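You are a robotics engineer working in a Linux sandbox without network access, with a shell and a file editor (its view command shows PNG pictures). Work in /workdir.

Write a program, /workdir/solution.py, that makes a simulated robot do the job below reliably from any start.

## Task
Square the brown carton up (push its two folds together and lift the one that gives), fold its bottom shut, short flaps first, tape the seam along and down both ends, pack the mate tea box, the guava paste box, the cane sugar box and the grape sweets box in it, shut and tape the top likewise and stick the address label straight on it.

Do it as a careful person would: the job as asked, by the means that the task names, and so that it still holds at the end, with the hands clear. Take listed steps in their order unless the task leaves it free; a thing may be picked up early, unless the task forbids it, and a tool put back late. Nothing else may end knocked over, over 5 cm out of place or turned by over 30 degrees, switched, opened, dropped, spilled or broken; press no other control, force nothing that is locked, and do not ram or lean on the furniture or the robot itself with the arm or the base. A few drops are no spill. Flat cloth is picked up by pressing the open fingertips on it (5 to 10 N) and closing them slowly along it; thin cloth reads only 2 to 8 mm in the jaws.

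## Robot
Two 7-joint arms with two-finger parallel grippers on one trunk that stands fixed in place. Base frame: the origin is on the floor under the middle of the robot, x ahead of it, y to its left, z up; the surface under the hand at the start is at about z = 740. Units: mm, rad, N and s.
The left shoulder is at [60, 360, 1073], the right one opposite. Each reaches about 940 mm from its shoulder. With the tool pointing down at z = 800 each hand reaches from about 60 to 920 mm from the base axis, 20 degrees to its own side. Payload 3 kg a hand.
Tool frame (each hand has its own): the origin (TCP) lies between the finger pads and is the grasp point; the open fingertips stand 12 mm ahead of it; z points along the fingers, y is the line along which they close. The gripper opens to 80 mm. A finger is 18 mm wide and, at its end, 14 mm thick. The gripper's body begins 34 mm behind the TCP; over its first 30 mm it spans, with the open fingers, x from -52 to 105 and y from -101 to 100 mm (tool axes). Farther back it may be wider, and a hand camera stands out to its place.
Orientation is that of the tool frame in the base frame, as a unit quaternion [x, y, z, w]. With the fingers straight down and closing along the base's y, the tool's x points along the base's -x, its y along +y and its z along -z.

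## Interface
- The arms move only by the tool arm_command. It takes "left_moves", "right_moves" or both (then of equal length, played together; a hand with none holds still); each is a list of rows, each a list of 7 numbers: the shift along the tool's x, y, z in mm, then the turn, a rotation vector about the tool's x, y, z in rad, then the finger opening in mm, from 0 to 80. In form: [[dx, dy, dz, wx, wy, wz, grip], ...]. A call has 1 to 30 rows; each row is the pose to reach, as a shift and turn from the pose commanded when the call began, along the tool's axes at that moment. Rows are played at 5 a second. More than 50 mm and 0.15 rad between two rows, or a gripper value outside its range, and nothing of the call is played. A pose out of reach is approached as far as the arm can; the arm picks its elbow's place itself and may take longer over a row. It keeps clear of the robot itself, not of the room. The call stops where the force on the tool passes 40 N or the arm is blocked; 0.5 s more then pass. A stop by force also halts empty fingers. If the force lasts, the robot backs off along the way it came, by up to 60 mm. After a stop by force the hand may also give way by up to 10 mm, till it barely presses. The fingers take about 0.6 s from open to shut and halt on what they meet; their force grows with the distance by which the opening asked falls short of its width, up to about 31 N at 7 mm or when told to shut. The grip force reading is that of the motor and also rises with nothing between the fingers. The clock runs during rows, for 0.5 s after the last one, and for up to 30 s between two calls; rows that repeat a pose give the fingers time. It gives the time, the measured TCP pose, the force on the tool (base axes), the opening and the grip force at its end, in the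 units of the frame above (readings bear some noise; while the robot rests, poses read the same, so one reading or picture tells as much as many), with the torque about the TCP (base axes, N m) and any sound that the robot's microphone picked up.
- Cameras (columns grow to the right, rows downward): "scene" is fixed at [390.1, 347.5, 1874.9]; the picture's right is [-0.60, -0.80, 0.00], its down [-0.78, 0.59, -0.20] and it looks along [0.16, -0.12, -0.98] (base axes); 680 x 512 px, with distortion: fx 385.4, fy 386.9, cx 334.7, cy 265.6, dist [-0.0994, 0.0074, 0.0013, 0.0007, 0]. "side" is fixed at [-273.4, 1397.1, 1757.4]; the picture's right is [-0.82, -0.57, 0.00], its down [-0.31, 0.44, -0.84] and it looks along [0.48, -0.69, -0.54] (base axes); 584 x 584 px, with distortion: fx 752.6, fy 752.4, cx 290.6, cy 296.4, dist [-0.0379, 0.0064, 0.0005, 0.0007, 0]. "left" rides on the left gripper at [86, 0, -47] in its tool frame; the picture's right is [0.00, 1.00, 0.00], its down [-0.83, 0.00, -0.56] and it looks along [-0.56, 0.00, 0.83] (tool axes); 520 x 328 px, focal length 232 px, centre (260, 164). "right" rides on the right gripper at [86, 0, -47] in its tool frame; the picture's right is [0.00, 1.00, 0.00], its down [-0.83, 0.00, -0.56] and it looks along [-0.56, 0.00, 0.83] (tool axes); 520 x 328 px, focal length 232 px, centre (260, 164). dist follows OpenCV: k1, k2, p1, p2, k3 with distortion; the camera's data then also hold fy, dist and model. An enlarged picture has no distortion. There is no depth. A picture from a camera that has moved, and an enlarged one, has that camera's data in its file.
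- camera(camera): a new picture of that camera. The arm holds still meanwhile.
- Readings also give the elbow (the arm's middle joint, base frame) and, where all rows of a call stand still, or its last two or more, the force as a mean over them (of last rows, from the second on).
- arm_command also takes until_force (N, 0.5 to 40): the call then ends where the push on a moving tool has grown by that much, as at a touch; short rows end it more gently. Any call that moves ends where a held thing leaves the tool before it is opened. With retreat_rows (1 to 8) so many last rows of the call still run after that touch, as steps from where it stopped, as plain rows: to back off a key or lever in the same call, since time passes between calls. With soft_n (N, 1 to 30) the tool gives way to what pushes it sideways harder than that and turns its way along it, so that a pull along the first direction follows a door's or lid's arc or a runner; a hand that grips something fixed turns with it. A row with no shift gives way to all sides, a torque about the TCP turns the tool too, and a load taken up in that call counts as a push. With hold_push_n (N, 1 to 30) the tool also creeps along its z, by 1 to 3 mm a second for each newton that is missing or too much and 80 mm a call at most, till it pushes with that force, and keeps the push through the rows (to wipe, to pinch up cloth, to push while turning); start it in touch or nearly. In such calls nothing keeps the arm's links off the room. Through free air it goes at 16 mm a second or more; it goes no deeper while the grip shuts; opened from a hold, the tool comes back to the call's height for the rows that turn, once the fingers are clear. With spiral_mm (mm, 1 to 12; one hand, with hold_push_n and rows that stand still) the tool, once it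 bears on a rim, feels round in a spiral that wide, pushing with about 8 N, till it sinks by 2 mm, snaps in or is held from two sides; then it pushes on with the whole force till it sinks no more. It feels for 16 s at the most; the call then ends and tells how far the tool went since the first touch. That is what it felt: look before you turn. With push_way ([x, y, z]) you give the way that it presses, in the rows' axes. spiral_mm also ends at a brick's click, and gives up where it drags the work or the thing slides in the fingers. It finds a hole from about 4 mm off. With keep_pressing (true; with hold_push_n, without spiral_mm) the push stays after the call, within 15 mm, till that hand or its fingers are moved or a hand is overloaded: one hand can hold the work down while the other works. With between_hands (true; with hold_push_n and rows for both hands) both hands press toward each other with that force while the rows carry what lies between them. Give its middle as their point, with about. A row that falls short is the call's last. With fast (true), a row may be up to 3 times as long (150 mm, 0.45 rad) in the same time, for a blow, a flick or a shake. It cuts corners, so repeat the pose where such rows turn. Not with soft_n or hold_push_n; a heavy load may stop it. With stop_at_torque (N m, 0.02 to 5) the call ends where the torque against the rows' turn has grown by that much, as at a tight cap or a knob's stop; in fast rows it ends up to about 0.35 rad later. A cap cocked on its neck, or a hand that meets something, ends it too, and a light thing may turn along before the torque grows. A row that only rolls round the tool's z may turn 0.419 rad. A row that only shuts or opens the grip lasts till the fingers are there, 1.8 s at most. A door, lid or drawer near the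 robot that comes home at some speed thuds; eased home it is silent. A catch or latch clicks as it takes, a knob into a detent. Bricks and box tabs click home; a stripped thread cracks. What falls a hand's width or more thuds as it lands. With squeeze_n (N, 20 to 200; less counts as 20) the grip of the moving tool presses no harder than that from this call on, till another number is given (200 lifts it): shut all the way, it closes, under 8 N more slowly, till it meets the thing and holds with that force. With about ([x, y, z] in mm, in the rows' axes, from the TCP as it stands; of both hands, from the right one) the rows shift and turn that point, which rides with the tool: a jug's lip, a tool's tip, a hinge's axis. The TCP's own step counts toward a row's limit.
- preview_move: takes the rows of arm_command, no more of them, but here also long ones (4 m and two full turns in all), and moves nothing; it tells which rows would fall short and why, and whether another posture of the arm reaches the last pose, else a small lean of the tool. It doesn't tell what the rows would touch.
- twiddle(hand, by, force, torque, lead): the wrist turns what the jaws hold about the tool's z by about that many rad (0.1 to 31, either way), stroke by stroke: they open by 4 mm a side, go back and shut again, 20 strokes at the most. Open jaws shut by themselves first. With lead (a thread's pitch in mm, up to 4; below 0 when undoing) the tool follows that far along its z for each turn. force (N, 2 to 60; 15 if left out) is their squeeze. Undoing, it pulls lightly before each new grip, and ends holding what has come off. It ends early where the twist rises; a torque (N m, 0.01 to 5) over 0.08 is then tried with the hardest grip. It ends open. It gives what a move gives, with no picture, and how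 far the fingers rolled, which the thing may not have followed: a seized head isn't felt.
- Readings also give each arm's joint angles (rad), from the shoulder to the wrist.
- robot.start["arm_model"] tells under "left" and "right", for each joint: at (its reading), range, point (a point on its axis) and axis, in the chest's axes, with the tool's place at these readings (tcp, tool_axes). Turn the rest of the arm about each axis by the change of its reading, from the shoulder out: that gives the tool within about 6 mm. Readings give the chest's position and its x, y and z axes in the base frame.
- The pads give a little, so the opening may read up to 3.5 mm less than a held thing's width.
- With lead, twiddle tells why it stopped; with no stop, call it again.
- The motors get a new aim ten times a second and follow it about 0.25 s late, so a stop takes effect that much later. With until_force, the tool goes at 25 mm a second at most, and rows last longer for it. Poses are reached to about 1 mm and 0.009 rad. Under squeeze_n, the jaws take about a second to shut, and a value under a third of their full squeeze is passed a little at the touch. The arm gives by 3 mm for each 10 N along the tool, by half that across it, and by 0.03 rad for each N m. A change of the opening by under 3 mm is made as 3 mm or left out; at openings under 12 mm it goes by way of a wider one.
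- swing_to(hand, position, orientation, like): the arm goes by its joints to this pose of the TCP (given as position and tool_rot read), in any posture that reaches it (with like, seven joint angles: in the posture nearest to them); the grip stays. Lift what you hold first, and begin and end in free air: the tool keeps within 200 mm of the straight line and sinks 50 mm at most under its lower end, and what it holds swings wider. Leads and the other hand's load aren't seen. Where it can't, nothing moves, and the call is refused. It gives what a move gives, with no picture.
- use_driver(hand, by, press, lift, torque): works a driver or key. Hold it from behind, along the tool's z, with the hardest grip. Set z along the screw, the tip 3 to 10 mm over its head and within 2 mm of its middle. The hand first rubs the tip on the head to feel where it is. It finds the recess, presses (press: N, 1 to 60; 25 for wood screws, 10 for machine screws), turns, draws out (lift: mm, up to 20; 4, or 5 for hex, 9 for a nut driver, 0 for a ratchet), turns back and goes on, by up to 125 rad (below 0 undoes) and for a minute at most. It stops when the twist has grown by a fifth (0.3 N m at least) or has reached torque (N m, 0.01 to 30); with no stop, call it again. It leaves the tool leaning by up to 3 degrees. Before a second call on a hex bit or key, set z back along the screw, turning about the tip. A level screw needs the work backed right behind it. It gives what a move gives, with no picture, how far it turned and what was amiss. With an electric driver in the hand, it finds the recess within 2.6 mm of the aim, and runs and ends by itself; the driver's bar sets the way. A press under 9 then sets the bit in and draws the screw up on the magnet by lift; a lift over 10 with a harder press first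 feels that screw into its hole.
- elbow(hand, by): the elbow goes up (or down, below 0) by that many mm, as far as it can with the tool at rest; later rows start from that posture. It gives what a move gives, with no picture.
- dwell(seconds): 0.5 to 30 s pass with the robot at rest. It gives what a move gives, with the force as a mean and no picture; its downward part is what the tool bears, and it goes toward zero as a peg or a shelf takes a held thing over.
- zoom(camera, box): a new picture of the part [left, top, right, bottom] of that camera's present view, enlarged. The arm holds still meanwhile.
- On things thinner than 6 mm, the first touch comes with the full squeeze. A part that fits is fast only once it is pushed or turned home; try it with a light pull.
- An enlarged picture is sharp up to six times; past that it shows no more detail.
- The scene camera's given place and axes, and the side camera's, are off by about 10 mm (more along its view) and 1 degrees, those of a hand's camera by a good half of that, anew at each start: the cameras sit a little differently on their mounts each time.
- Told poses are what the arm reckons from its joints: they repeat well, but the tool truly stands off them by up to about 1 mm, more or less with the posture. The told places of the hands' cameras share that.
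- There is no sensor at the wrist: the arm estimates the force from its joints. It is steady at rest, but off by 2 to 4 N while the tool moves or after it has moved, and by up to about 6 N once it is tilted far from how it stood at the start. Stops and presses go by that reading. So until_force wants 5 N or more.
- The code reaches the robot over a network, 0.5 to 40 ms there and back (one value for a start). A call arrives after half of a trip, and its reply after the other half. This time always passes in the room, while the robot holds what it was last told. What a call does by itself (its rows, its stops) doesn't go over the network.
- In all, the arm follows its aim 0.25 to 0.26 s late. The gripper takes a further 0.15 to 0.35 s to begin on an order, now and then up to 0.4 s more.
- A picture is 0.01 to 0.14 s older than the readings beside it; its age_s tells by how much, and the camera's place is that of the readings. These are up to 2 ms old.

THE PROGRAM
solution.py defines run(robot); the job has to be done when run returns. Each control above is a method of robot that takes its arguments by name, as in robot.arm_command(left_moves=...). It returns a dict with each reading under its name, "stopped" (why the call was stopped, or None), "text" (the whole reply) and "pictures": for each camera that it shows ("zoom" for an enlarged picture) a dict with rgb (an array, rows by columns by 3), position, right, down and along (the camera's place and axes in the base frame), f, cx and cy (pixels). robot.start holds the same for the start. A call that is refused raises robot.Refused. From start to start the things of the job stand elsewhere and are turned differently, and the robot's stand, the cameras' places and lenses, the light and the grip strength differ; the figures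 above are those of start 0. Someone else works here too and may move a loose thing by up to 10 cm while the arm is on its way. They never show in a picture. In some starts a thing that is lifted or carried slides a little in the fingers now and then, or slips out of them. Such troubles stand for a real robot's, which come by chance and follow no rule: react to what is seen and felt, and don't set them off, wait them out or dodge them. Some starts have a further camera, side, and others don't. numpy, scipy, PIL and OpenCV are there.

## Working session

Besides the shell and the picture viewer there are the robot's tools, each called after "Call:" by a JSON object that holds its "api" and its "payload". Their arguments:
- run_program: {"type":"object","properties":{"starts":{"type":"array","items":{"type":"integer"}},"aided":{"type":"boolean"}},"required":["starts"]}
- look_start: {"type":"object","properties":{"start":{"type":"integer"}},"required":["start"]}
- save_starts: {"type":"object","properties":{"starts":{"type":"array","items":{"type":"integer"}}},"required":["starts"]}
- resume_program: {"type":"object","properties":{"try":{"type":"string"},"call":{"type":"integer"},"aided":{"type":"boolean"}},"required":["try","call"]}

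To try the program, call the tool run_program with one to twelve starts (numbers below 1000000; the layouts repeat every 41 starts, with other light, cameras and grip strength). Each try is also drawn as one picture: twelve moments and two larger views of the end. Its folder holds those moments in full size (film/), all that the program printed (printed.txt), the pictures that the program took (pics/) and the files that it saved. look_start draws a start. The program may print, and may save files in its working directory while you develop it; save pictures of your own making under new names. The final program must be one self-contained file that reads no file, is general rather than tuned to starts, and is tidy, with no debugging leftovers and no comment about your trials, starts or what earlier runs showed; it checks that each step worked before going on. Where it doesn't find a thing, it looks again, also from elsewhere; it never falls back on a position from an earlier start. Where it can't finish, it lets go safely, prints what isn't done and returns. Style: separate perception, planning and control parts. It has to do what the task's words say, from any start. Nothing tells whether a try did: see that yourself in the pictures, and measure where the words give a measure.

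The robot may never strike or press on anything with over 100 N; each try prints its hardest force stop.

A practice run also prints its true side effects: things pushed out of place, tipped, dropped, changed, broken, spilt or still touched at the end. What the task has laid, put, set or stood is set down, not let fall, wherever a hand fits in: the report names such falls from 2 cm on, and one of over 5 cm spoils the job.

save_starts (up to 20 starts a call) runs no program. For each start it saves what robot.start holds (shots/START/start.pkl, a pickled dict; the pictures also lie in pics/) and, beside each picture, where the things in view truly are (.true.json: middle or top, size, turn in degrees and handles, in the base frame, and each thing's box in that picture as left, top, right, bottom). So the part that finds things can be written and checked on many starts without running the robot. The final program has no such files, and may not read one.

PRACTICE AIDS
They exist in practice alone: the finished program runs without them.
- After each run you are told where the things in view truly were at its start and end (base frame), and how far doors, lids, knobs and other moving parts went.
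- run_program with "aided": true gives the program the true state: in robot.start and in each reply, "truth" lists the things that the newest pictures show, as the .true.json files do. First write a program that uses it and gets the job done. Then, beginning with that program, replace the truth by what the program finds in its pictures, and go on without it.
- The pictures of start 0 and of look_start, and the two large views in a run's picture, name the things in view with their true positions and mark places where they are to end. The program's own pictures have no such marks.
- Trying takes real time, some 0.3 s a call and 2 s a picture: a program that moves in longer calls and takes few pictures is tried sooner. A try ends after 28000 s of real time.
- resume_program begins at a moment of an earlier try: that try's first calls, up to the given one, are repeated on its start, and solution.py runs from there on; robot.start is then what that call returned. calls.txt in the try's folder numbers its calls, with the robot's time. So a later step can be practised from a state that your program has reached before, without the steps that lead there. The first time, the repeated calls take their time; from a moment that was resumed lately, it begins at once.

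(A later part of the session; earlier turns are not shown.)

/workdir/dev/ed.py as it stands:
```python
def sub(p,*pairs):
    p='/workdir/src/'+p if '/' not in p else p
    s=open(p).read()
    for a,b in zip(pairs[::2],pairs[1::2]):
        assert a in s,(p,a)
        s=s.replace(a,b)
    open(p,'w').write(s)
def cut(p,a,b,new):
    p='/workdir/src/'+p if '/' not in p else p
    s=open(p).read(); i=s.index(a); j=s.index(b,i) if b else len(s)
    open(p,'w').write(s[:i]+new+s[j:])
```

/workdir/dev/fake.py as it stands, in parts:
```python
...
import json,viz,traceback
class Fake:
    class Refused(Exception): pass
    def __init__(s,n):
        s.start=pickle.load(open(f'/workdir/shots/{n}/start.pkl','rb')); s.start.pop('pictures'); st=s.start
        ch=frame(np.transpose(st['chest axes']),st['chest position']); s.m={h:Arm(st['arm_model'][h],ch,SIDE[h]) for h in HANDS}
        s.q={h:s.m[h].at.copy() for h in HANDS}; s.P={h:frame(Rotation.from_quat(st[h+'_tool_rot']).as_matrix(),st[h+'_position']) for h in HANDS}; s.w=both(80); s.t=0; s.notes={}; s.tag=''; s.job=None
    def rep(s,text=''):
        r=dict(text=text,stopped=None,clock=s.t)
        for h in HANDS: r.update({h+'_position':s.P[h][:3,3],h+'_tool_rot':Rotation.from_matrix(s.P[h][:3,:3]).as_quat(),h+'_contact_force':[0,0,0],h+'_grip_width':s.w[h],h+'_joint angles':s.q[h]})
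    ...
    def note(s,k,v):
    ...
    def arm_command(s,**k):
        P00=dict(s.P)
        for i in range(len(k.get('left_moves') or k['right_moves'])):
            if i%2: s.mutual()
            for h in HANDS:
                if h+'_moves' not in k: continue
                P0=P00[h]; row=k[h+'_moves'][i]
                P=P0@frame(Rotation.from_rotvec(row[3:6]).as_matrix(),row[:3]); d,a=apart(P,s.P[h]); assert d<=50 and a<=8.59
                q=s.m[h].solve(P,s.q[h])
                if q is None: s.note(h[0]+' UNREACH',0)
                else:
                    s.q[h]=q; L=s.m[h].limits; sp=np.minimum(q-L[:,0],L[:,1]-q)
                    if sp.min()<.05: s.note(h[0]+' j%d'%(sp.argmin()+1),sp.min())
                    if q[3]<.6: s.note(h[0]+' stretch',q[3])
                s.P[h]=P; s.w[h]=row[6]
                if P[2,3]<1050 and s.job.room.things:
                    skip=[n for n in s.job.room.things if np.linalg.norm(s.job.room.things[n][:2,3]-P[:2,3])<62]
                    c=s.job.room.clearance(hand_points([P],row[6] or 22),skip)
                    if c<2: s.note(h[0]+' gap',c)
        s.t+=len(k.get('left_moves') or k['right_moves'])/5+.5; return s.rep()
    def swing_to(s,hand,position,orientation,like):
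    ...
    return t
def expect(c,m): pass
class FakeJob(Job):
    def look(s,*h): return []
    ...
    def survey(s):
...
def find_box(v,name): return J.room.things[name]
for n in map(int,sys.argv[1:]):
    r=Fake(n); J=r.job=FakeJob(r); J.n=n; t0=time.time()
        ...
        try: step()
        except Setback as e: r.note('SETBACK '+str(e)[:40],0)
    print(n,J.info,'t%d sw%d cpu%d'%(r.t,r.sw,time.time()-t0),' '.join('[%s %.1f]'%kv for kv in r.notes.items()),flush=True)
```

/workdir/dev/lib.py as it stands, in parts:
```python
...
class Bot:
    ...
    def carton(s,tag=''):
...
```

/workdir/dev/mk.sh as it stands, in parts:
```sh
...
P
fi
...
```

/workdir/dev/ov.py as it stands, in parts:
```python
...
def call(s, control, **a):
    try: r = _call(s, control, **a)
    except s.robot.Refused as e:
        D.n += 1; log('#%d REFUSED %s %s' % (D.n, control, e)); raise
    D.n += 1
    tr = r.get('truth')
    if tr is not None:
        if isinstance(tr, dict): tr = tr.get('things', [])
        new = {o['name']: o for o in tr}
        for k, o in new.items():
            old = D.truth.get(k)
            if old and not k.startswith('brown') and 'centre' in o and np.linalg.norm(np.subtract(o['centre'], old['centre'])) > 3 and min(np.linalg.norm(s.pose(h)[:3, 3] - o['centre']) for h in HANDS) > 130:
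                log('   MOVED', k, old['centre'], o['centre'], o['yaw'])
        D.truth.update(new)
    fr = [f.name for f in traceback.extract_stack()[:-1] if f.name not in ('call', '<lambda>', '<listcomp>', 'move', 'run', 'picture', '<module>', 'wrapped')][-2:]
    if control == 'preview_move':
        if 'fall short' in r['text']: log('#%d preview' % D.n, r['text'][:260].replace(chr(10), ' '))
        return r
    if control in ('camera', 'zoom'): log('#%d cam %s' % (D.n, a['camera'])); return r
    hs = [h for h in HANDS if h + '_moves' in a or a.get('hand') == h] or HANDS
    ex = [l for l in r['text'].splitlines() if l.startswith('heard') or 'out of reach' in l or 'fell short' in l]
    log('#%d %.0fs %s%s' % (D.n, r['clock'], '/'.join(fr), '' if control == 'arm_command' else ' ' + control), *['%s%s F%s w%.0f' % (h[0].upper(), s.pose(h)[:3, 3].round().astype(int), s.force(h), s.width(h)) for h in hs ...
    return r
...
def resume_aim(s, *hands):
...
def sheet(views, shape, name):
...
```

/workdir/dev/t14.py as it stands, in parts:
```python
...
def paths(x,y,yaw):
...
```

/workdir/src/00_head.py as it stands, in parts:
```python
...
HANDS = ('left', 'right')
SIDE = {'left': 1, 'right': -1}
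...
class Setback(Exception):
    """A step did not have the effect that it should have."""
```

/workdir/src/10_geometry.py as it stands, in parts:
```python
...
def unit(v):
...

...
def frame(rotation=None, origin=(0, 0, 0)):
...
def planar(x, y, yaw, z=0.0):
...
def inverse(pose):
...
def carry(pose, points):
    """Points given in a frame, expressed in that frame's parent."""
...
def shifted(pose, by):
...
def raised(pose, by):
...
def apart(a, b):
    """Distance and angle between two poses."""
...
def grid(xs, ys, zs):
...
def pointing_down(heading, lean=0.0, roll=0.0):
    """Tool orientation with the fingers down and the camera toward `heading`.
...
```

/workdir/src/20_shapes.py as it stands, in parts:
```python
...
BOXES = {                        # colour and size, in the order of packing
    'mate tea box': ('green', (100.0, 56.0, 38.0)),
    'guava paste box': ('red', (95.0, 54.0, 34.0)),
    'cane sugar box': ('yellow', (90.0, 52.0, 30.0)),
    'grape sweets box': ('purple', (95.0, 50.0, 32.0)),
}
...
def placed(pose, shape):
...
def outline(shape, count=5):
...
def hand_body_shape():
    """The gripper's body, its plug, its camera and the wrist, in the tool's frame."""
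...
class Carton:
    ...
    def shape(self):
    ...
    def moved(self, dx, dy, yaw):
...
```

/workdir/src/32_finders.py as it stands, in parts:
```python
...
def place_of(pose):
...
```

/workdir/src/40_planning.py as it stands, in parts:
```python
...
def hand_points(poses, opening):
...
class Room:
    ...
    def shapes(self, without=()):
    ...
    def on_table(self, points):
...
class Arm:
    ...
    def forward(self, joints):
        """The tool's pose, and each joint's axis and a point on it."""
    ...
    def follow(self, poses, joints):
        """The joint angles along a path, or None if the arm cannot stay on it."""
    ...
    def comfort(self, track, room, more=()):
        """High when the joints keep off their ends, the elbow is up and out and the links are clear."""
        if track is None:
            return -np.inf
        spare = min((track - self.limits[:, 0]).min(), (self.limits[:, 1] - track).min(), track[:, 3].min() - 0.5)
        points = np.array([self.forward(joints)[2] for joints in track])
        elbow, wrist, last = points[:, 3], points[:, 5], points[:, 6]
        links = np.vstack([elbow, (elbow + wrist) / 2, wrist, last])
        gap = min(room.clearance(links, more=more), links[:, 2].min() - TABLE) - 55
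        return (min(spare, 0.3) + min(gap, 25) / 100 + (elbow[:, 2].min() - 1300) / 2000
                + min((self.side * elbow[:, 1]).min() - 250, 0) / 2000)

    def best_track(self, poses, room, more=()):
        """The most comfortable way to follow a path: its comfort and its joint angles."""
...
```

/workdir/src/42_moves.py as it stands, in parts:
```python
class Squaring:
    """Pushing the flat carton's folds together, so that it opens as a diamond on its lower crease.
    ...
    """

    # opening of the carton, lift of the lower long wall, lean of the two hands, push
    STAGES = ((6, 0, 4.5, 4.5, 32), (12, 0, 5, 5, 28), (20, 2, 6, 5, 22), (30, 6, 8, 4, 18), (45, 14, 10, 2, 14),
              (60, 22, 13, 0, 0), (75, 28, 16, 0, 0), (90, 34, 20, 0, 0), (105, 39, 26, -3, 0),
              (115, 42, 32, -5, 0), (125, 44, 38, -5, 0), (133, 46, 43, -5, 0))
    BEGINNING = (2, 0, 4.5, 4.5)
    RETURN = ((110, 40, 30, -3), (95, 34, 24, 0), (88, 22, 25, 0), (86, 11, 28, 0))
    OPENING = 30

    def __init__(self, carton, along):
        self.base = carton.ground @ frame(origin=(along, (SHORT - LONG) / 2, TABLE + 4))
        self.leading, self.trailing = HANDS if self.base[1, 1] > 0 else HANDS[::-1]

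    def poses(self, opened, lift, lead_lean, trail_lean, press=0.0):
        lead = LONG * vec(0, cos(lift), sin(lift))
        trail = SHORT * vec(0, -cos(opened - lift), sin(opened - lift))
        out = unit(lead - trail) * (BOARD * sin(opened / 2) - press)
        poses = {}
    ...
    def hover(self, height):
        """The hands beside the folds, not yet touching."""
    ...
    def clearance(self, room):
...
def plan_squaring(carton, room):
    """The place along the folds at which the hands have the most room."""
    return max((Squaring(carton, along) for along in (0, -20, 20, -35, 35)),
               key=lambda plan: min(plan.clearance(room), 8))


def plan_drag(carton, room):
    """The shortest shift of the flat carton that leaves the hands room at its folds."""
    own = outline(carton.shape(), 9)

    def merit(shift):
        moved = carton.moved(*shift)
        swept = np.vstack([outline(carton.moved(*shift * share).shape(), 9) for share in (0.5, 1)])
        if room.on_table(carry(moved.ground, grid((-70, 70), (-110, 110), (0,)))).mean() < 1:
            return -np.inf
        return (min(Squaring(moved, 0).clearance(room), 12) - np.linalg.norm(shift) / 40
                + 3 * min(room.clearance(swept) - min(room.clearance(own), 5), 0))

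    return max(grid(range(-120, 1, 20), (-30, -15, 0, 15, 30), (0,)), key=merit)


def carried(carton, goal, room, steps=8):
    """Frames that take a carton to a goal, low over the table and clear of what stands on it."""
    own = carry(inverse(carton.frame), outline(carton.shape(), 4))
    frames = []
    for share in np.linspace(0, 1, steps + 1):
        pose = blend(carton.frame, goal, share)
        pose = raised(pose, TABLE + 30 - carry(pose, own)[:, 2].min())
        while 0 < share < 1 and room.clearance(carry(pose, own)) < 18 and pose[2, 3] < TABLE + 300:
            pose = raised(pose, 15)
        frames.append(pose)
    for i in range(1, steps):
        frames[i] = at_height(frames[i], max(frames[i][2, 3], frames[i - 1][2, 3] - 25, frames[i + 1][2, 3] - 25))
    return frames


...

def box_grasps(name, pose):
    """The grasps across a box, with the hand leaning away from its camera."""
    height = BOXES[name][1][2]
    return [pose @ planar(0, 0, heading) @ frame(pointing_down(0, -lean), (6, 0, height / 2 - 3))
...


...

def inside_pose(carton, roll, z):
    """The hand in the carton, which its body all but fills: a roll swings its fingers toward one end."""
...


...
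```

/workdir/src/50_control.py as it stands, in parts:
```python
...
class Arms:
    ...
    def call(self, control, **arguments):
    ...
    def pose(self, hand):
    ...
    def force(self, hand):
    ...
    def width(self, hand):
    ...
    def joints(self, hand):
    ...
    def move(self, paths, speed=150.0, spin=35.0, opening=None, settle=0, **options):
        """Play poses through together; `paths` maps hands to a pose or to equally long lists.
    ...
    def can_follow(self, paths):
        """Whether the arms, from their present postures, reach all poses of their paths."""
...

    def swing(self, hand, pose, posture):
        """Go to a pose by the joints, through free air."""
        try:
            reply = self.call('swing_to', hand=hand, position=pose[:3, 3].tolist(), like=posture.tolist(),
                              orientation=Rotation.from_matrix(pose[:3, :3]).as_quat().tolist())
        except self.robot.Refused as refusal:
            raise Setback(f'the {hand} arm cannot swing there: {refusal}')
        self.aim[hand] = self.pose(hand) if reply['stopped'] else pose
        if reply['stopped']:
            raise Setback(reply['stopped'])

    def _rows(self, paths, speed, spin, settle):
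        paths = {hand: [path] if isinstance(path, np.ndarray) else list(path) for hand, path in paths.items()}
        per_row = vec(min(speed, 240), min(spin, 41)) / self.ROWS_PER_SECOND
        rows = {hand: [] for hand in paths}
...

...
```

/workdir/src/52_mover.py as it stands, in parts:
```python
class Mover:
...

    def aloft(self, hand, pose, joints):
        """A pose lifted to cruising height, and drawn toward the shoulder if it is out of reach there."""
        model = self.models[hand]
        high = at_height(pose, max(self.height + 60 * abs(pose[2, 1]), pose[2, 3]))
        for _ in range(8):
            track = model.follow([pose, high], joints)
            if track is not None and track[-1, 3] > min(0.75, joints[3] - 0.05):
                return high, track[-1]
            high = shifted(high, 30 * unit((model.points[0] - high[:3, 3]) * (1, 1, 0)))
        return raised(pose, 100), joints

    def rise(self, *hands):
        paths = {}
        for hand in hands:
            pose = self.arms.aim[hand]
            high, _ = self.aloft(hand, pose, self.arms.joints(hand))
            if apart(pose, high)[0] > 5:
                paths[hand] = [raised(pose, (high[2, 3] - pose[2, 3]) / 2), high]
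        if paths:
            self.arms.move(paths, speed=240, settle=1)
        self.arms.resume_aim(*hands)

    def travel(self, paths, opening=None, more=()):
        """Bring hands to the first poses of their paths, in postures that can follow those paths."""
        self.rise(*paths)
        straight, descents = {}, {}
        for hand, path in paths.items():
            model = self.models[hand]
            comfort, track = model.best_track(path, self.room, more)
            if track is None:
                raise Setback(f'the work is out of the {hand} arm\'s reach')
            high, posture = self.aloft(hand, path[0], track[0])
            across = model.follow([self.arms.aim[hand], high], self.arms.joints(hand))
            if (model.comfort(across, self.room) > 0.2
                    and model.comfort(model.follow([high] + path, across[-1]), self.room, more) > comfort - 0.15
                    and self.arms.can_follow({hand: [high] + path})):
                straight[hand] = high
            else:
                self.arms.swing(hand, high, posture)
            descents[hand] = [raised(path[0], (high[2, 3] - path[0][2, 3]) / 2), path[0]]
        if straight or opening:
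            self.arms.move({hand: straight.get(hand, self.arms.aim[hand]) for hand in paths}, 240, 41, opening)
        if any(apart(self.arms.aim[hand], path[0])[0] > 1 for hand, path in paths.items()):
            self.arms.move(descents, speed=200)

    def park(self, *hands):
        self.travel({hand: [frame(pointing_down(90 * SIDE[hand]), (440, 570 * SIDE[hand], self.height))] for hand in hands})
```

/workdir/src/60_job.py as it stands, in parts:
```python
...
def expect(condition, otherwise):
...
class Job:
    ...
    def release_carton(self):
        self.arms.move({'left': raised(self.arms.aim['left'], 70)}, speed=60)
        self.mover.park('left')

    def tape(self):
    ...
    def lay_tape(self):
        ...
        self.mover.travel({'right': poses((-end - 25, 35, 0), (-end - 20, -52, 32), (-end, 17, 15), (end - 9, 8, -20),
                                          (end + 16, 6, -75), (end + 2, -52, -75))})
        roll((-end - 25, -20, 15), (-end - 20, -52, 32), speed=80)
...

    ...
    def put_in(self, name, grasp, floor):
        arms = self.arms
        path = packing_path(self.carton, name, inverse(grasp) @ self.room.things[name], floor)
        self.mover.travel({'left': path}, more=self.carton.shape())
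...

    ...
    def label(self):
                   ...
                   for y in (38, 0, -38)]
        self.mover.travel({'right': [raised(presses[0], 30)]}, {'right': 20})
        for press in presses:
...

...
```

View /workdir/dev/m.png

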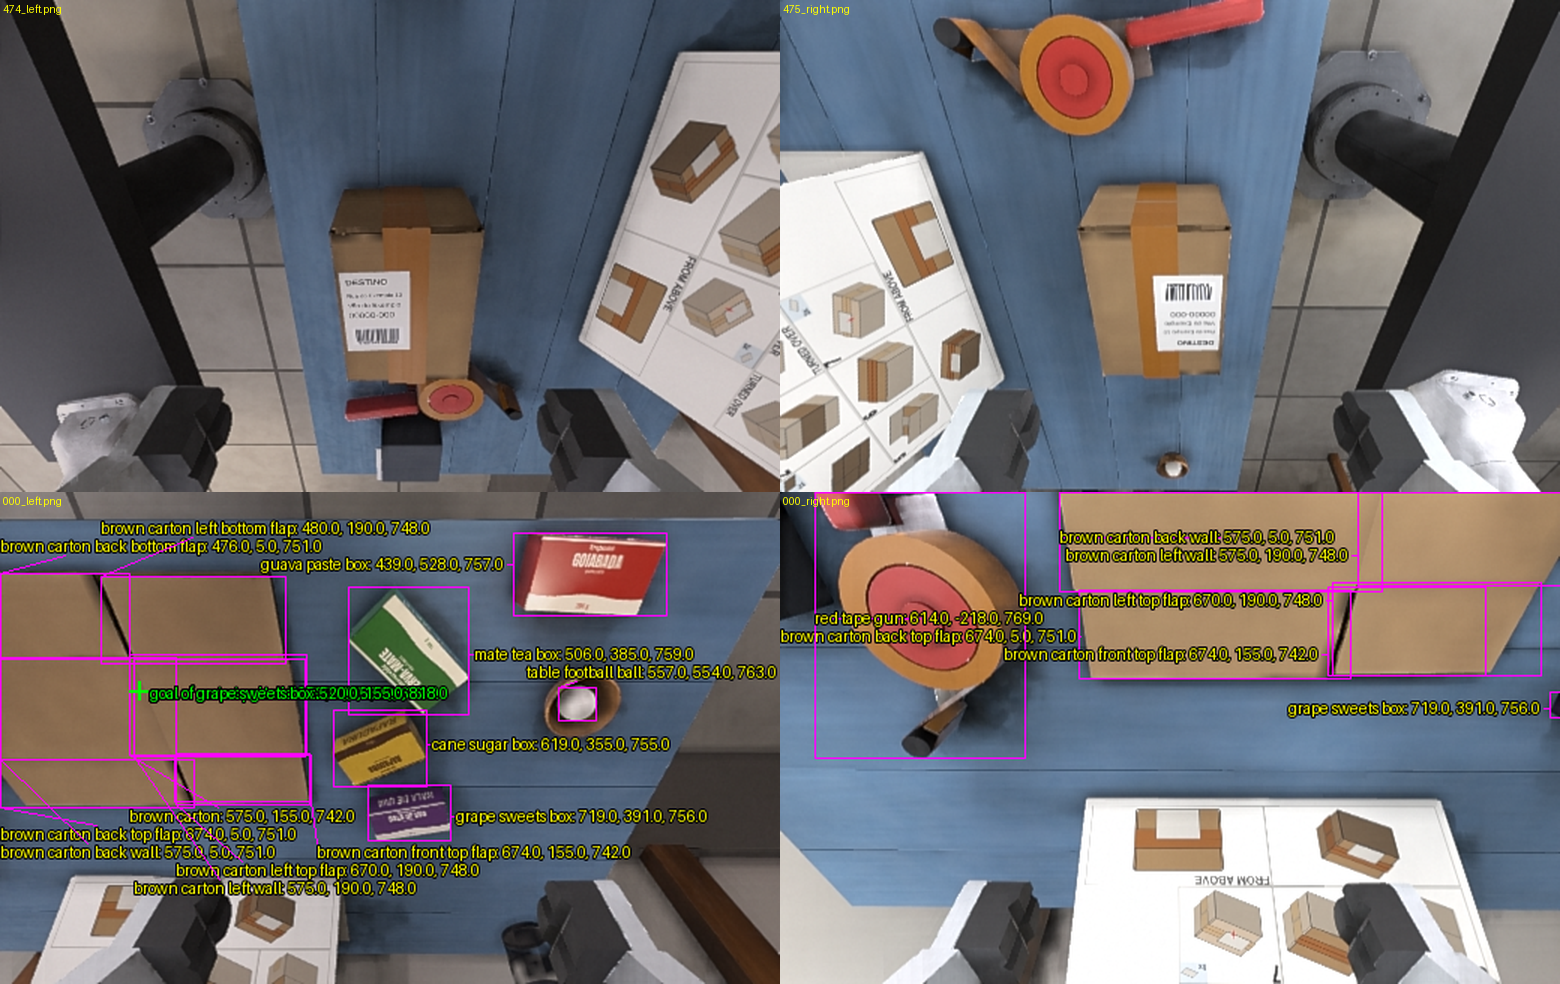

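```bash
cd /workdir
python3 - <<'E'
exec(open('dev/ed.py').read())
cut('52_mover.py','    def travel(','XXXX' and None,'''    def travel(self, paths, opening=None, more=()):
        """Bring hands to the first poses of their paths, in postures that can follow those paths."""
        self.rise(*paths)
        highs, descents = {}, {}
        for hand, path in paths.items():
            model = self.models[hand]
            comfort, track = model.best_track(path, self.room, more)
            if track is None:
                raise Setback(f'the work is out of the {hand} arm\\'s reach')
            high, posture = self.aloft(hand, path[0], track[0])
            across = model.follow([self.arms.aim[hand], high], self.arms.joints(hand))
            if not (model.comfort(across, self.room) > 0.2
                    and model.comfort(model.follow([high] + path, across[-1]), self.room, more) > comfort - 0.15
                    and self.arms.can_follow({hand: [high] + path})):
                self.swing(hand, high, posture)
            highs[hand], descents[hand] = high, [raised(path[0], (high[2, 3] - path[0][2, 3]) / 2), path[0]]
        if opening or any(apart(self.arms.aim[hand], high)[0] > 1 or apart(self.arms.aim[hand], high)[1] > 1 for hand, high in highs.items()):
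            self.arms.move(highs, 240, 41, opening)
        if any(apart(self.arms.aim[hand], path[0])[0] > 1 for hand, path in paths.items()):
            self.arms.move(descents, speed=200)

    def swing(self, hand, pose, posture):
        """Change an arm's posture; the other hand makes way if it is free and there is no way past it."""
        other = HANDS[hand == 'left']
        if self.arms.swing(hand, pose, posture):
            return
        aside = self.arms.aim[other]
        if aside[2, 3] > self.CRUISE - 10 and SIDE[other] * aside[1, 3] < 450:
            self.arms.move({other: frame(aside[:3, :3], (520, 500 * SIDE[other], aside[2, 3]))}, speed=240)
        if not self.arms.swing(hand, pose, posture):
            raise Setback(f'the {hand} arm finds no way to its work')

    def park(self, *hands):
        self.travel({hand: [frame(pointing_down(90 * SIDE[hand]), (440, 570 * SIDE[hand], self.height))] for hand in hands})


''')
cut('50_control.py','    def swing(','    def _rows','''    def swing(self, hand, pose, posture):
        """Go to a pose by the joints, through free air; False if there is no way."""
        try:
            reply = self.call('swing_to', hand=hand, position=pose[:3, 3].tolist(), like=posture.tolist(),
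                              orientation=Rotation.from_matrix(pose[:3, :3]).as_quat().tolist())
        except self.robot.Refused:
            return False
        self.aim[hand] = self.pose(hand) if reply['stopped'] else pose
        if reply['stopped']:
            raise Setback(reply['stopped'])
        return True

''')
sub('60_job.py',"""        self.mover.travel({'right': [raised(presses[0], 30)]}""","""        self.mover.park('left')
        self.mover.travel({'right': [raised(presses[0], 30)]}""")
sub('/workdir/dev/fake.py',"def expect(c,m): pass","def expect(c,m): pass\nArms.holds=lambda s,h,w: s.opening[h]==0")
E
cat dev/ld.py; (OMP_NUM_THREADS=1 python3 dev/fake.py $(seq 0 20) > dev/f0.txt 2>&1 &) ; OMP_NUM_THREADS=1 timeout 570 python3 dev/fake.py $(seq 21 40) > dev/f1.txt 2>&1; sleep 5; cat dev/f0.txt dev/f1.txt | sed 's/\[shu[a-z]*:mutual@fold_short_flaps [^]]*\]//g; s/  */ /g' | cut -c1-330
```

```text
import glob,pickle,sys,time
sys.path.insert(0,'/workdir/dev')
exec(''.join(open(f).read() for f in sorted(glob.glob('/workdir/src/*.py'))))
from viz import hcat,vcat,save
np.set_printoptions(precision=1,suppress=True,linewidth=200)
0 edge 405 foot 885 spot [575. 30.] t683 sw4 cpu16 
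1 edge 485 foot 975 spot [590. 30.] t687 sw6 cpu15 [stilab:mutual@label r2-c 9.5]
2 edge 405 foot 905 spot [575. 15.] t680 sw4 cpu14 
3 edge 490 foot 950 spot [590. 30.] t687 sw4 cpu15 
4 edge 395 foot 840 spot [575. 30.] t685 sw4 cpu14 [laydow:r gap -1.8] 
5 edge 495 foot 970 spot [590. 0.] t700 sw3 cpu15 
6 edge 300 foot 1020 spot [575. 15.] t653 sw5 cpu14 [pacmattea:l gap 1.0] [paccansug:SETBACK the work is out of the left arm's reach 0.0] 
7 edge 400 foot 845 spot [575. -75.] t709 sw5 cpu16 [tapbot:r j6 0.0] [tapbot:r UNREACH 0.0] [shutop:l stretch 0.5] [shutop:l UNREACH 0.0]
8 edge 500 foot 1005 spot [590. 15.] t690 sw4 cpu16 [stilab:mutual@label r2-c 7.8]
9 edge 400 foot 890 spot [575. 15.] t689 sw2 cpu16 [tapbot:r j6 0.0] [tapbot:r UNREACH 0.0] 
10 edge 470 foot 895 spot [575. 0.] t682 sw3 cpu14 
11 edge 385 foot 895 spot [575. 15.] t678 sw7 cpu14 
12 edge 405 foot 910 spot [575. 15.] t685 sw6 cpu16 
13 edge 400 foot 770 spot [575. 0.] t686 sw4 cpu15 
14 edge 300 foot 975 spot [575. 30.] t682 sw4 cpu14 
15 edge 400 foot 880 spot [575. -15.] t689 sw5 cpu14 
16 edge 430 foot 915 spot [575. 15.] t699 sw6 cpu15 
17 edge 430 foot 840 spot [575. 30.] t685 sw4 cpu15 
18 edge 300 foot 880 spot [575. -60.] t707 sw7 cpu16 [pacmattea:l j7 0.0] 
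19 edge 445 foot 880 spot [575. -15.] t697 sw5 cpu15 
21 edge 370 foot 1035 spot [575. -15.] t689 sw4 cpu16 
22 edge 390 foot 825 spot [575. -30.] t697 sw4 cpu15 
23 edge 445 foot 900 spot [575. 15.] t698 sw2 cpu15 [tapbot:mutual@hold_carton cc -39.0] [tapbot:mutual@<lambda> cc -47.5] [tapbot:mutual@release_carton cc -16.0] 
24 edge 360 foot 850 spot [575. 30.] t696 sw3 cpu15 
25 edge 415 foot 890 spot [575. 15.] t689 sw6 cpu14 
26 edge 540 foot 1005 spot [635. 15.] t692 sw5 cpu14 [shutop:l UNREACH 0.0]
27 edge 410 foot 890 spot [545. 60.] t705 sw7 cpu20 [tapbot:mutual@hold_carton cc -2.5] [tapbot:mutual@<lambda> cc -8.3] [stilab:r j5 0.0] [stilab:mutual@label r2-c 7.8]
28 edge 450 foot 865 spot [575. -45.] t668 sw3 cpu15 [pacgraswe:SETBACK the work is out of the left arm's reach 0.0] 
29 edge 450 foot 945 spot [575. 15.] t700 sw6 cpu16 
30 edge 400 foot 880 spot [575. 30.] t683 sw4 cpu15 
31 edge 540 foot 950 spot [635. 15.] t693 sw5 cpu15 [shutop:l UNREACH 0.0]
32 edge 470 foot 945 spot [575. 15.] t684 sw4 cpu15 [stilab:mutual@label r2-c 8.1]
33 edge 425 foot 905 spot [575. 30.] t682 sw3 cpu15 
34 edge 490 foot 1065 spot [590. 0.] t685 sw8 cpu15 
35 edge 460 foot 920 spot [575. 0.] t694 sw2 cpu15 
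36 edge 415 foot 990 spot [575. 45.] t695 sw4 cpu15 [squ:r gap -3.2] 
37 edge 460 foot 940 spot [575. 15.] t695 sw4 cpu15 [squ:r gap -5.2] 
38 edge 465 foot 930 spot [575. 45.] t704 sw6 cpu19 
39 edge 505 foot 1000 spot [605. -30.] t694 sw6 cpu15 [shutop:l UNREACH 0.0]
40 edge 540 foot 980 spot [635. 15.] t703 sw5 cpu15 [shutop:l UNREACH 0.0]
```

```bash
cd /workdir; python3 - <<'E'
exec(open('dev/ed.py').read())
sub('/workdir/dev/fake.py',"if q is None: s.note(h[0]+' UNREACH',0)","if q is None:\n                    s.note(h[0]+' UNREACH',0)\n                    if V: print('UNREACH',s.tag,[f.name for f in traceback.extract_stack()[-6:-3]],h,P[:3,3],s.q[h])",
"class Fake:","import os\nV=os.environ.get('V')\nclass Fake:",
"except Setback as e: r.note('SETBACK '+str(e)[:40],0)","except Setback as e:\n            r.note('SETBACK '+str(e)[:40],0)\n            if V: print([f.name for f in traceback.extract_tb(e.__traceback__)],{k:place_of(v) for k,v in J.room.things.items()})")
E
(V=1 OMP_NUM_THREADS=1 python3 dev/fake.py 6 28 7 > dev/f0.txt 2>&1 &) ; V=1 OMP_NUM_THREADS=1 python3 dev/fake.py 26 39 9 > dev/f1.txt 2>&1; sleep 4; cat dev/f0.txt dev/f1.txt | awk '{k=$2 $3 $4 $5; if (k!=p || $1!="UNREACH") {print; n=0} else if (++n%6==0) print; p=k}' | cut -c1-400 | head -50
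```

```text
['<module>', 'pack', 'take_box', 'travel'] {'cane sugar box': array([903., 257.,  90.]), 'grape sweets box': array([775., 323.,   1.]), 'label': array([ 610., -445.,   -3.]), 'gun': array([ 638., -267.,    2.])}
6 edge 300 foot 1020 spot [575.  15.] t653 sw5 cpu15 [shubot:mutual@fold_short_flaps r2-h -3.8] [shubot:mutual@fold_short_flaps l2-h -7.0] [pacmattea:l gap 1.0] [paccansug:SETBACK the work is out of the left arm's reach 0.0] [shutop:mutual@fold_short_flaps l2-h -7.0] [shutop:mutual@fold_short_flaps r2-h -3.8]
['<module>', 'pack', 'take_box', 'travel'] {'grape sweets box': array([864., 249., -95.]), 'label': array([ 595., -565.,  -10.]), 'gun': array([ 572., -358.,    6.])}
28 edge 450 foot 865 spot [575. -45.] t668 sw3 cpu16 [shubot:mutual@fold_short_flaps r2-h -3.8] [shubot:mutual@fold_short_flaps l2-h -7.0] [pacgraswe:SETBACK the work is out of the left arm's reach 0.0] [shutop:mutual@fold_short_flaps r2-h 2.3] [shutop:mutual@fold_short_flaps l2-h -7.0]
UNREACH tapbot ['tape', 'lay_tape', '<lambda>'] right [ 539.1 -267.  1209.1] [-1.  -1.1  1.2  2.8 -0.  -0.6 -2.2]
UNREACH tapbot ['put_back', 'travel', 'rise'] right [ 532.6 -304.1 1234. ] [-1.  -1.1  1.2  2.8 -0.  -0.6 -2.2]
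UNREACH shutop ['shut', 'fold_long_flaps', 'travel'] left [ 737.8  -63.1 1016.3] [ 0.6  1.  -0.1  0.6  0.1  1.6 -2.8]
7 edge 400 foot 845 spot [575. -75.] t709 sw5 cpu17 [shubot:mutual@fold_short_flaps r2-h -7.0] [shubot:mutual@fold_short_flaps l2-h -3.8] [tapbot:r j6 0.0] [tapbot:r UNREACH 0.0] [shutop:mutual@fold_short_flaps l2-h -7.0] [shutop:mutual@fold_short_flaps r2-h -3.8] [shutop:l stretch 0.5] [shutop:l UNREACH 0.0]
UNREACH shutop ['shut', 'fold_long_flaps', 'travel'] left [ 793.3   55.  1016.3] [ 0.5  0.9 -0.2  0.7  0.1  1.5 -2.8]
26 edge 540 foot 1005 spot [635.  15.] t692 sw5 cpu15 [shubot:mutual@fold_short_flaps r2-h -7.0] [shubot:mutual@fold_short_flaps l2-h -5.2] [shutop:mutual@fold_short_flaps l2-h -7.0] [shutop:mutual@fold_short_flaps r2-h -3.8] [shutop:l UNREACH 0.0]
UNREACH shutop ['shut', 'fold_long_flaps', 'travel'] left [ 766.2   -3.9 1016.3] [ 0.6  1.  -0.4  0.7  0.3  1.5 -2.8]
39 edge 505 foot 1000 spot [605. -30.] t694 sw6 cpu15 [shubot:mutual@fold_short_flaps r2-h -7.0] [shubot:mutual@fold_short_flaps l2-h -3.8] [shutop:mutual@fold_short_flaps l2-h 2.3] [shutop:mutual@fold_short_flaps r2-h -7.0] [shutop:l UNREACH 0.0]
UNREACH tapbot ['tape', 'lay_tape', '<lambda>'] right [ 573.  -142.7 1209.1] [-1.1 -1.3  1.3  2.5 -0.3 -0.5 -1.9]
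UNREACH tapbot ['put_back', 'travel', 'rise'] right [ 573. -218. 1234.] [-1.1 -1.3  1.3  2.5 -0.3 -0.5 -1.9]
9 edge 400 foot 890 spot [575.  15.] t689 sw2 cpu17 [shubot:mutual@fold_short_flaps l2-h -7.0] [shubot:mutual@fold_short_flaps r2-h -3.8] [tapbot:r j6 0.0] [tapbot:r UNREACH 0.0] [shutop:mutual@fold_short_flaps r2-h -7.0] [shutop:mutual@fold_short_flaps l2-h -3.8]
```

```bash
cd /workdir; python3 - <<'E'
exec(open('dev/ed.py').read())
sub('/workdir/dev/fake.py',"        s.t+=len(k.get(","        if V=='2' and s.tag.startswith('tap'): print(s.tag,[f.name for f in traceback.extract_stack()[-6:-3]][-2:],*[(s.P[h][:3,3].round(),s.q[h],s.m[h].forward(s.q[h])[2][3].round()) for h in HANDS if h+'_moves' in k])\n        s.t+=len(k.get(")
E
(V=2 OMP_NUM_THREADS=1 python3 dev/fake.py 0 9 > dev/f0.txt 2>&1 &) ; V=2 OMP_NUM_THREADS=1 python3 dev/fake.py 23 27 > dev/f1.txt 2>&1; sleep 2; cat dev/f0.txt dev/f1.txt | grep "^tapbot\|edge" | grep "lay_tape', 'travel\|'hold_carton'\]\|edge" | sed 's/array//g; s/  */ /g; s/[(),]//g' | cut -c1-150 | awk '{k=$2 $3; if (k!=p) print; p=k}'; grep -h "lay_tape/travel\|<lambda>\|lay_tape" runs/059_start0/log.txt | head -3 | cut -c1-100
```

```text
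tapbot ['tape' 'hold_carton'] [573. 94. 952.] [-0.1 0.2 0.5 2.2 0.5 0.6 -1.5] [ 201. 334. 1367.]
tapbot ['lay_tape' 'travel'] [ 578. -142. 1212.] [-0.  -0.4 0.4 2.4 -2.4 0.6 -0.5] [ 18. -324. 1395.]
tapbot ['lay_tape' 'hold_carton'] [575. 30. 953.] [-0.1 0.4 0.7 1.9 -0.3 0.9 -0.7] [ 249. 323. 1337.]
0 edge 405 foot 885 spot [575. 30.] t683 sw4 cpu16 [shubot:mutual@fold_short_flaps l2-h -7.0] [shubot:mutual@fold_short_flaps r2-h -5.2] [shutop:mutua
tapbot ['tape' 'hold_carton'] [575. 79. 952.] [-0.1 0.2 0.6 2.2 0.5 0.6 -1.5] [ 209. 334. 1362.]
tapbot ['lay_tape' 'travel'] [ 573. -157. 1212.] [-0.6 -0.6 0.9 2.3 -2.5 0.3 -0.1] [ -18. -223. 1359.]
tapbot ['lay_tape' 'hold_carton'] [575. 15. 953.] [-0.1 0.5 0.7 1.9 -0.4 0.9 -0.7] [ 258. 322. 1330.]
9 edge 400 foot 890 spot [575. 15.] t689 sw2 cpu17 [shubot:mutual@fold_short_flaps l2-h -7.0] [shubot:mutual@fold_short_flaps r2-h -3.8] [tapbot:r j6 
tapbot ['tape' 'hold_carton'] [575. 79. 952.] [-1.5 -0.7 1.8 2.1 1.3 1.2 -2. ] [ 128. 131. 1296.]
tapbot ['lay_tape' 'travel'] [ 573. -157. 1212.] [ 0.4 -0.4 0.  2.4 -2.4 0.7 -0.7] [ 28. -372. 1398.]
tapbot ['lay_tape' 'hold_carton'] [575. 15. 953.] [-1.4 -1.  1.8 1.8 1.  1.3 -1.6] [ 107. 79. 1234.]
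23 edge 445 foot 900 spot [575. 15.] t698 sw2 cpu17 [shubot:mutual@fold_short_flaps l2-h -7.0] [shubot:mutual@fold_short_flaps r2-h -5.2] [tapbot:mutu
tapbot ['tape' 'hold_carton'] [539. 124. 952.] [-1.4 -0.4 1.7 2.3 1.2 0.9 -1.9] [ 114. 199. 1352.]
tapbot ['lay_tape' 'travel'] [ 558. -111. 1154.] [ 0.2 -0.3 0.4 2.5 -2.4 0.7 -0.4] [ 39. -332. 1398.]
tapbot ['lay_tape' 'hold_carton'] [545. 60. 953.] [-1.4 -0.8 1.8 2.1 0.9 1.1 -1.5] [ 90. 115. 1287.]
27 edge 410 foot 890 spot [545. 60.] t705 sw7 cpu22 [shubot:mutual@fold_short_flaps l2-h -5.2] [shubot:mutual@fold_short_flaps r2-h -7.0] [tapbot:mutu
#346 608s lay_tape/travel R[ 578 -143 1136] F[-1.   0.9 -5.6] w22 | C[654  28 802] y-89 t90 w90 bb=9
#347 609s lay_tape/travel R[ 578 -143 1079] F[-1.6  1.3 -4. ] w22 | C[654  28 802] y-89 t90 w90 bb=9
#348 612s tape/lay_tape R[ 581 -228  947] F[-0.1  1.2 -3.5] w22 | C[654  28 802] y-89 t90 w90 bb=90 
```

```bash
cd /workdir; cat > dev/t16.py <<'E'
src=open('/workdir/dev/fake.py').read().split('for n in map(int')[0]; exec(src)
import matplotlib; matplotlib.use('Agg'); import matplotlib.pyplot as plt
ns=list(map(int,sys.argv[1:])); fig,ax=plt.subplots(1,len(ns),figsize=(6*len(ns),5))
for a,n in zip(np.atleast_1d(ax),ns):
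    r=Fake(n); J=r.job=FakeJob(r); J.n=n; J.survey(); p=plan_squaring(J.carton,J.room); c=J.carton
    print(n,'clear',p.clearance(J.room),[round(J.room.clearance(hand_points(p.path(h),30)),1) for h in HANDS])
    if p.clearance(J.room)<0: s=plan_drag(c,J.room); c=c.moved(*s); p=plan_squaring(c,J.room); print(' drag',s,p.clearance(J.room))
    for sh,col in ((J.room.shapes(),'r'),(J.carton.shape(),'y'),(c.shape(),'k'),(sum([placed(p.hover(0)[h],hand_body_shape()[:3]) for h in HANDS],[]),'b')):
        for pr in sh:
            q=pr.reshape(-1,3)[:,:2].astype(np.float32); h=cv2.convexHull(q)[:,0]; h=np.vstack([h,h[:1]]); a.plot(-h[:,1],h[:,0],col,lw=.7)
    a.set_aspect('equal'); a.set_title(str(n)+J.info)
plt.tight_layout(); plt.savefig('/workdir/dev/m.png',dpi=80)
E
python3 -c "import matplotlib" && python3 dev/t16.py 36 37 4
```

```text
Traceback (most recent call last):
  File "<string>", line 1, in <module>
    import matplotlib
ModuleNotFoundError: No module named 'matplotlib'
```

```bash
cd /workdir; cat > dev/t16.py <<'E'
src=open('/workdir/dev/fake.py').read().split('for n in map(int')[0]; exec(src)
ims=[]
for n in map(int,sys.argv[1:]):
    r=Fake(n); J=r.job=FakeJob(r); J.n=n; J.survey(); p=plan_squaring(J.carton,J.room); c=J.carton
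    print(n,'clear',p.clearance(J.room),[round(J.room.clearance(hand_points(p.path(h),30)),1) for h in HANDS])
    if p.clearance(J.room)<0: s=plan_drag(c,J.room); c=c.moved(*s); p=plan_squaring(c,J.room); print(' drag',s,p.clearance(J.room))
    im=np.full((360,600,3),255,np.uint8)
    for sh,col in ((J.room.shapes(),(0,0,255)),(J.carton.shape(),(0,200,200)),(c.shape(),(0,0,0)),(sum([placed(p.hover(0)[h],hand_body_shape()[:3]) for h in HANDS],[]),(255,0,0))):
        for pr in sh:
            q=pr.reshape(-1,3); q=np.c_[(650-q[:,1])/2,(1050-q[:,0])/2].astype(np.int32); cv2.polylines(im,[cv2.convexHull(q)],True,col)
    cv2.putText(im,str(n)+J.info,(5,15),0,.5,(0,0,0)); ims.append(im)
cv2.imwrite('/workdir/dev/m.png',np.hstack(ims))
E
python3 dev/t16.py 36 37 4
```

```text
36 clear -14.923088772229221 [np.float64(10.3), np.float64(-14.9)]
 drag [-20.  15.   0.] -3.240667865277885
37 clear -13.348888275958018 [np.float64(14.5), np.float64(-13.3)]
 drag [ 0. 15.  0.] -5.018028176029361
4 clear 1.5296559907513085 [np.float64(1.5), np.float64(19.1)]
```

View /workdir/dev/m.png

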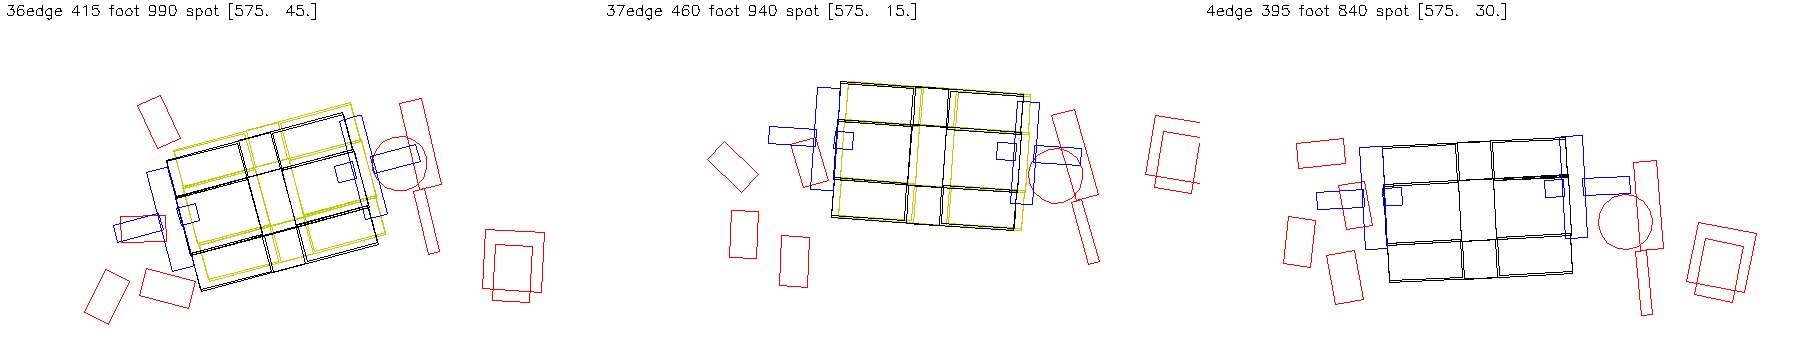

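```bash
cd /workdir; python3 - <<'E'
exec(open('dev/ed.py').read())
cut('42_moves.py','def plan_drag','def carried','''def plan_drag(carton, room):
    """The shortest shift of the flat carton that leaves the hands room at its folds."""
    own = outline(carton.shape(), 12)
    hands = [np.vstack([hand_points(Squaring(carton, along).path(hand)[1:4], Squaring.OPENING) for hand in HANDS])
             for along in Squaring.PLACES[::3] + Squaring.PLACES[-1:]]
    feet, at_first = carry(carton.ground, grid((-70, 70), (-110, 110), (0,))), min(room.clearance(own), 4)

    def merit(shift):
        if not room.on_table(feet + shift).all():
            return -np.inf
        swept = room.clearance(np.vstack([own + shift / 2, own + shift]))
        return (min(max(room.clearance(points + shift) for points in hands), 8) - np.linalg.norm(shift) / 40
                + 3 * min(swept - at_first, 0))

    coarse = max(grid(range(-120, 41, 20), range(-45, 46, 15), (0,)), key=merit)
    return max(coarse + grid((-10, 0, 10), (-8, -4, 0, 4, 8), (0,)), key=merit)


''')
sub('42_moves.py',"    OPENING = 30\n","    OPENING = 30\n    PLACES = (0, -20, 20, -35, 35)     # along the folds\n",
"for along in (0, -20, 20, -35, 35)),","for along in Squaring.PLACES),")
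cut('42_moves.py','def box_grasps','def inside_pose','''def box_grasps(name, pose, rolls=(0,)):
    """The grasps across a box, with the hand leaning away from its camera.

    A hand that is rolled to one side reaches farther; the box then comes round between the closing fingers.
    """
    top = BOXES[name][1][2] / 2
    return [pose @ planar(0, 0, heading) @ frame(pointing_down(0, -lean, roll), (6, 0, top - 3 - abs(roll) / 3))
            for roll in rolls for lean in (PACKING_LEAN, 18) for heading in (0, 180)]


def choose_box_grasp(name, room, carton, arm):
    def merit(grasp):
        gap = room.clearance(hand_points([grasp, raised(grasp, 60)], 80), [name], carton.shape())
        comfort, _ = arm.best_track([raised(grasp, 70), grasp], room, carton.shape())
        return min(gap, 6) / 10 + comfort + 2 * grasp[2, 2]

    for roll in (0, 8, 16, 24):
        grasp = max(box_grasps(name, room.things[name], {roll, -roll}), key=merit)
        if merit(grasp) > -np.inf:
            return grasp
    raise Setback(f'the {name} is out of reach')


def box_in_hand(box, grasp):
    """How a box sits in the hand once its sides lie flat against the pads."""
    seen = inverse(grasp) @ box
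    across = seen[:3, 1] * np.sign(seen[1, 1])
    return frame(cv2.Rodrigues(np.cross(across, Y))[0]) @ seen


''')
sub('60_job.py',"inverse(grasp) @ self.room.things[name], floor)","box_in_hand(self.room.things[name], grasp), floor)",
"""(end + 16, 6, -75), (end + 2, -52, -75))})""","""(end + 16, 6, -75), (end + 2, -52, -75), (end + 30, 70, -50), (-200, 90, 0))})""")
sub('40_planning.py',"min((self.side * elbow[:, 1]).min() - 250, 0) / 2000)","min((self.side * elbow[:, 1]).min() - 250, 0) / 700)")
cut('52_mover.py','    def aloft','    def travel','''    def aloft(self, hand, pose, joints):
        """The way up to cruising height, and the posture there; it bends toward the shoulder if the arm runs out."""
        model = self.models[hand]
        rise = max(self.height + 60 * abs(pose[2, 1]) - pose[2, 3], 0)
        inward = unit((model.points[0] - pose[:3, 3]) * (1, 1, 0))
        for straight, drawn in itertools.product((0.5, 0.3, 0.15), range(0, 240, 30)):
            way = [raised(pose, straight * rise), shifted(pose, rise * Z + drawn * inward)]
            track = model.follow([pose] + way, joints)
            if track is not None and track[:, 3].min() > min(0.6, joints[3] - 0.2) and track[-1, 3] > min(0.75, joints[3] - 0.05):
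                return way, track[-1]
        return [raised(pose, 50), raised(pose, 100)], joints

    def rise(self, *hands):
        ways = {hand: self.aloft(hand, self.arms.aim[hand], self.arms.joints(hand))[0] for hand in hands}
        ways = {hand: way for hand, way in ways.items() if apart(self.arms.aim[hand], way[-1])[0] > 5}
        if ways:
            self.arms.move(ways, speed=240, settle=1)
        self.arms.resume_aim(*hands)

''')
sub('52_mover.py',"high, posture = self.aloft(hand, path[0], track[0])","(via, high), posture = self.aloft(hand, path[0], track[0])",
"model.follow([high] + path, across[-1])","model.follow([high, via] + path, across[-1])",
"can_follow({hand: [high] + path})","can_follow({hand: [high, via] + path})",
"high, [raised(path[0], (high[2, 3] - path[0][2, 3]) / 2), path[0]]","high, [via, path[0]]")
sub('/workdir/dev/ov.py',"'%s%s F%s w%.0f' % (h[0].upper(), s.pose(h)[:3, 3].round().astype(int), s.force(h), s.width(h))","'%s%s F%s w%.0f%s' % (h[0].upper(), s.pose(h)[:3, 3].round().astype(int), s.force(h), s.width(h), ' q%s' % s.joints(h) if fr[-1] in ('travel', 'swing') else '')")
E
(V=1 OMP_NUM_THREADS=1 python3 dev/fake.py 6 28 7 36 37 4 38 18 > dev/f0.txt 2>&1 &) ; V=1 OMP_NUM_THREADS=1 python3 dev/fake.py 26 39 9 23 27 31 40 0 > dev/f1.txt 2>&1; sleep 9; cat dev/f0.txt dev/f1.txt | sed 's/\[shu[a-z]*:mutual@fold_short_flaps [^]]*\]//g; s/  */ /g' | awk '{k=$2 $3 $4 $5; if (k!=p || $1!="UNREACH") {print; n=0} else if (++n%6==0) print; p=k}' | cut -c1-300 | head -50
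```

```text
6 edge 300 foot 1020 spot [575. 15.] t690 sw6 cpu19 [pacmattea:l gap 1.0] [paccansug:l stretch 0.5] 
28 edge 450 foot 865 spot [575. -45.] t700 sw3 cpu19 
UNREACH tapbot ['tape', 'lay_tape', '<lambda>'] right [ 539.1 -267. 1209.1] [-1. -1.1 1.2 2.8 -0. -0.6 -2.2]
UNREACH tapbot ['put_back', 'travel', 'rise'] right [ 532.6 -304.1 1234. ] [-1. -1.1 1.2 2.8 -0. -0.6 -2.2]
7 edge 400 foot 845 spot [575. -75.] t724 sw8 cpu18 [tapbot:r j6 0.0] [tapbot:r UNREACH 0.0] [shutop:l stretch 0.6]
36 edge 415 foot 990 spot [575. 45.] t701 sw5 cpu18 [stilab:r j4 0.0]
37 edge 460 foot 940 spot [575. 15.] t701 sw6 cpu19 
4 edge 395 foot 840 spot [575. 30.] t691 sw6 cpu17 [laydow:r gap -1.8] 
38 edge 465 foot 930 spot [575. 45.] t704 sw6 cpu24 
18 edge 300 foot 880 spot [575. -60.] t717 sw9 cpu19 
26 edge 540 foot 1005 spot [635. 15.] t693 sw6 cpu18 
39 edge 505 foot 1000 spot [605. -30.] t699 sw7 cpu18 
9 edge 400 foot 890 spot [575. 15.] t695 sw3 cpu18 
23 edge 445 foot 900 spot [575. 15.] t701 sw4 cpu18 
27 edge 410 foot 890 spot [545. 60.] t712 sw8 cpu25 [stilab:r j5 0.0] [stilab:mutual@label r2-c 7.7]
31 edge 540 foot 950 spot [635. 15.] t697 sw6 cpu18 
40 edge 540 foot 980 spot [635. 15.] t702 sw5 cpu19 
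0 edge 405 foot 885 spot [575. 30.] t687 sw6 cpu17 
```

```bash
cd /workdir; M=4 dev/mk.sh ov.py
```

```text
built 1847
```

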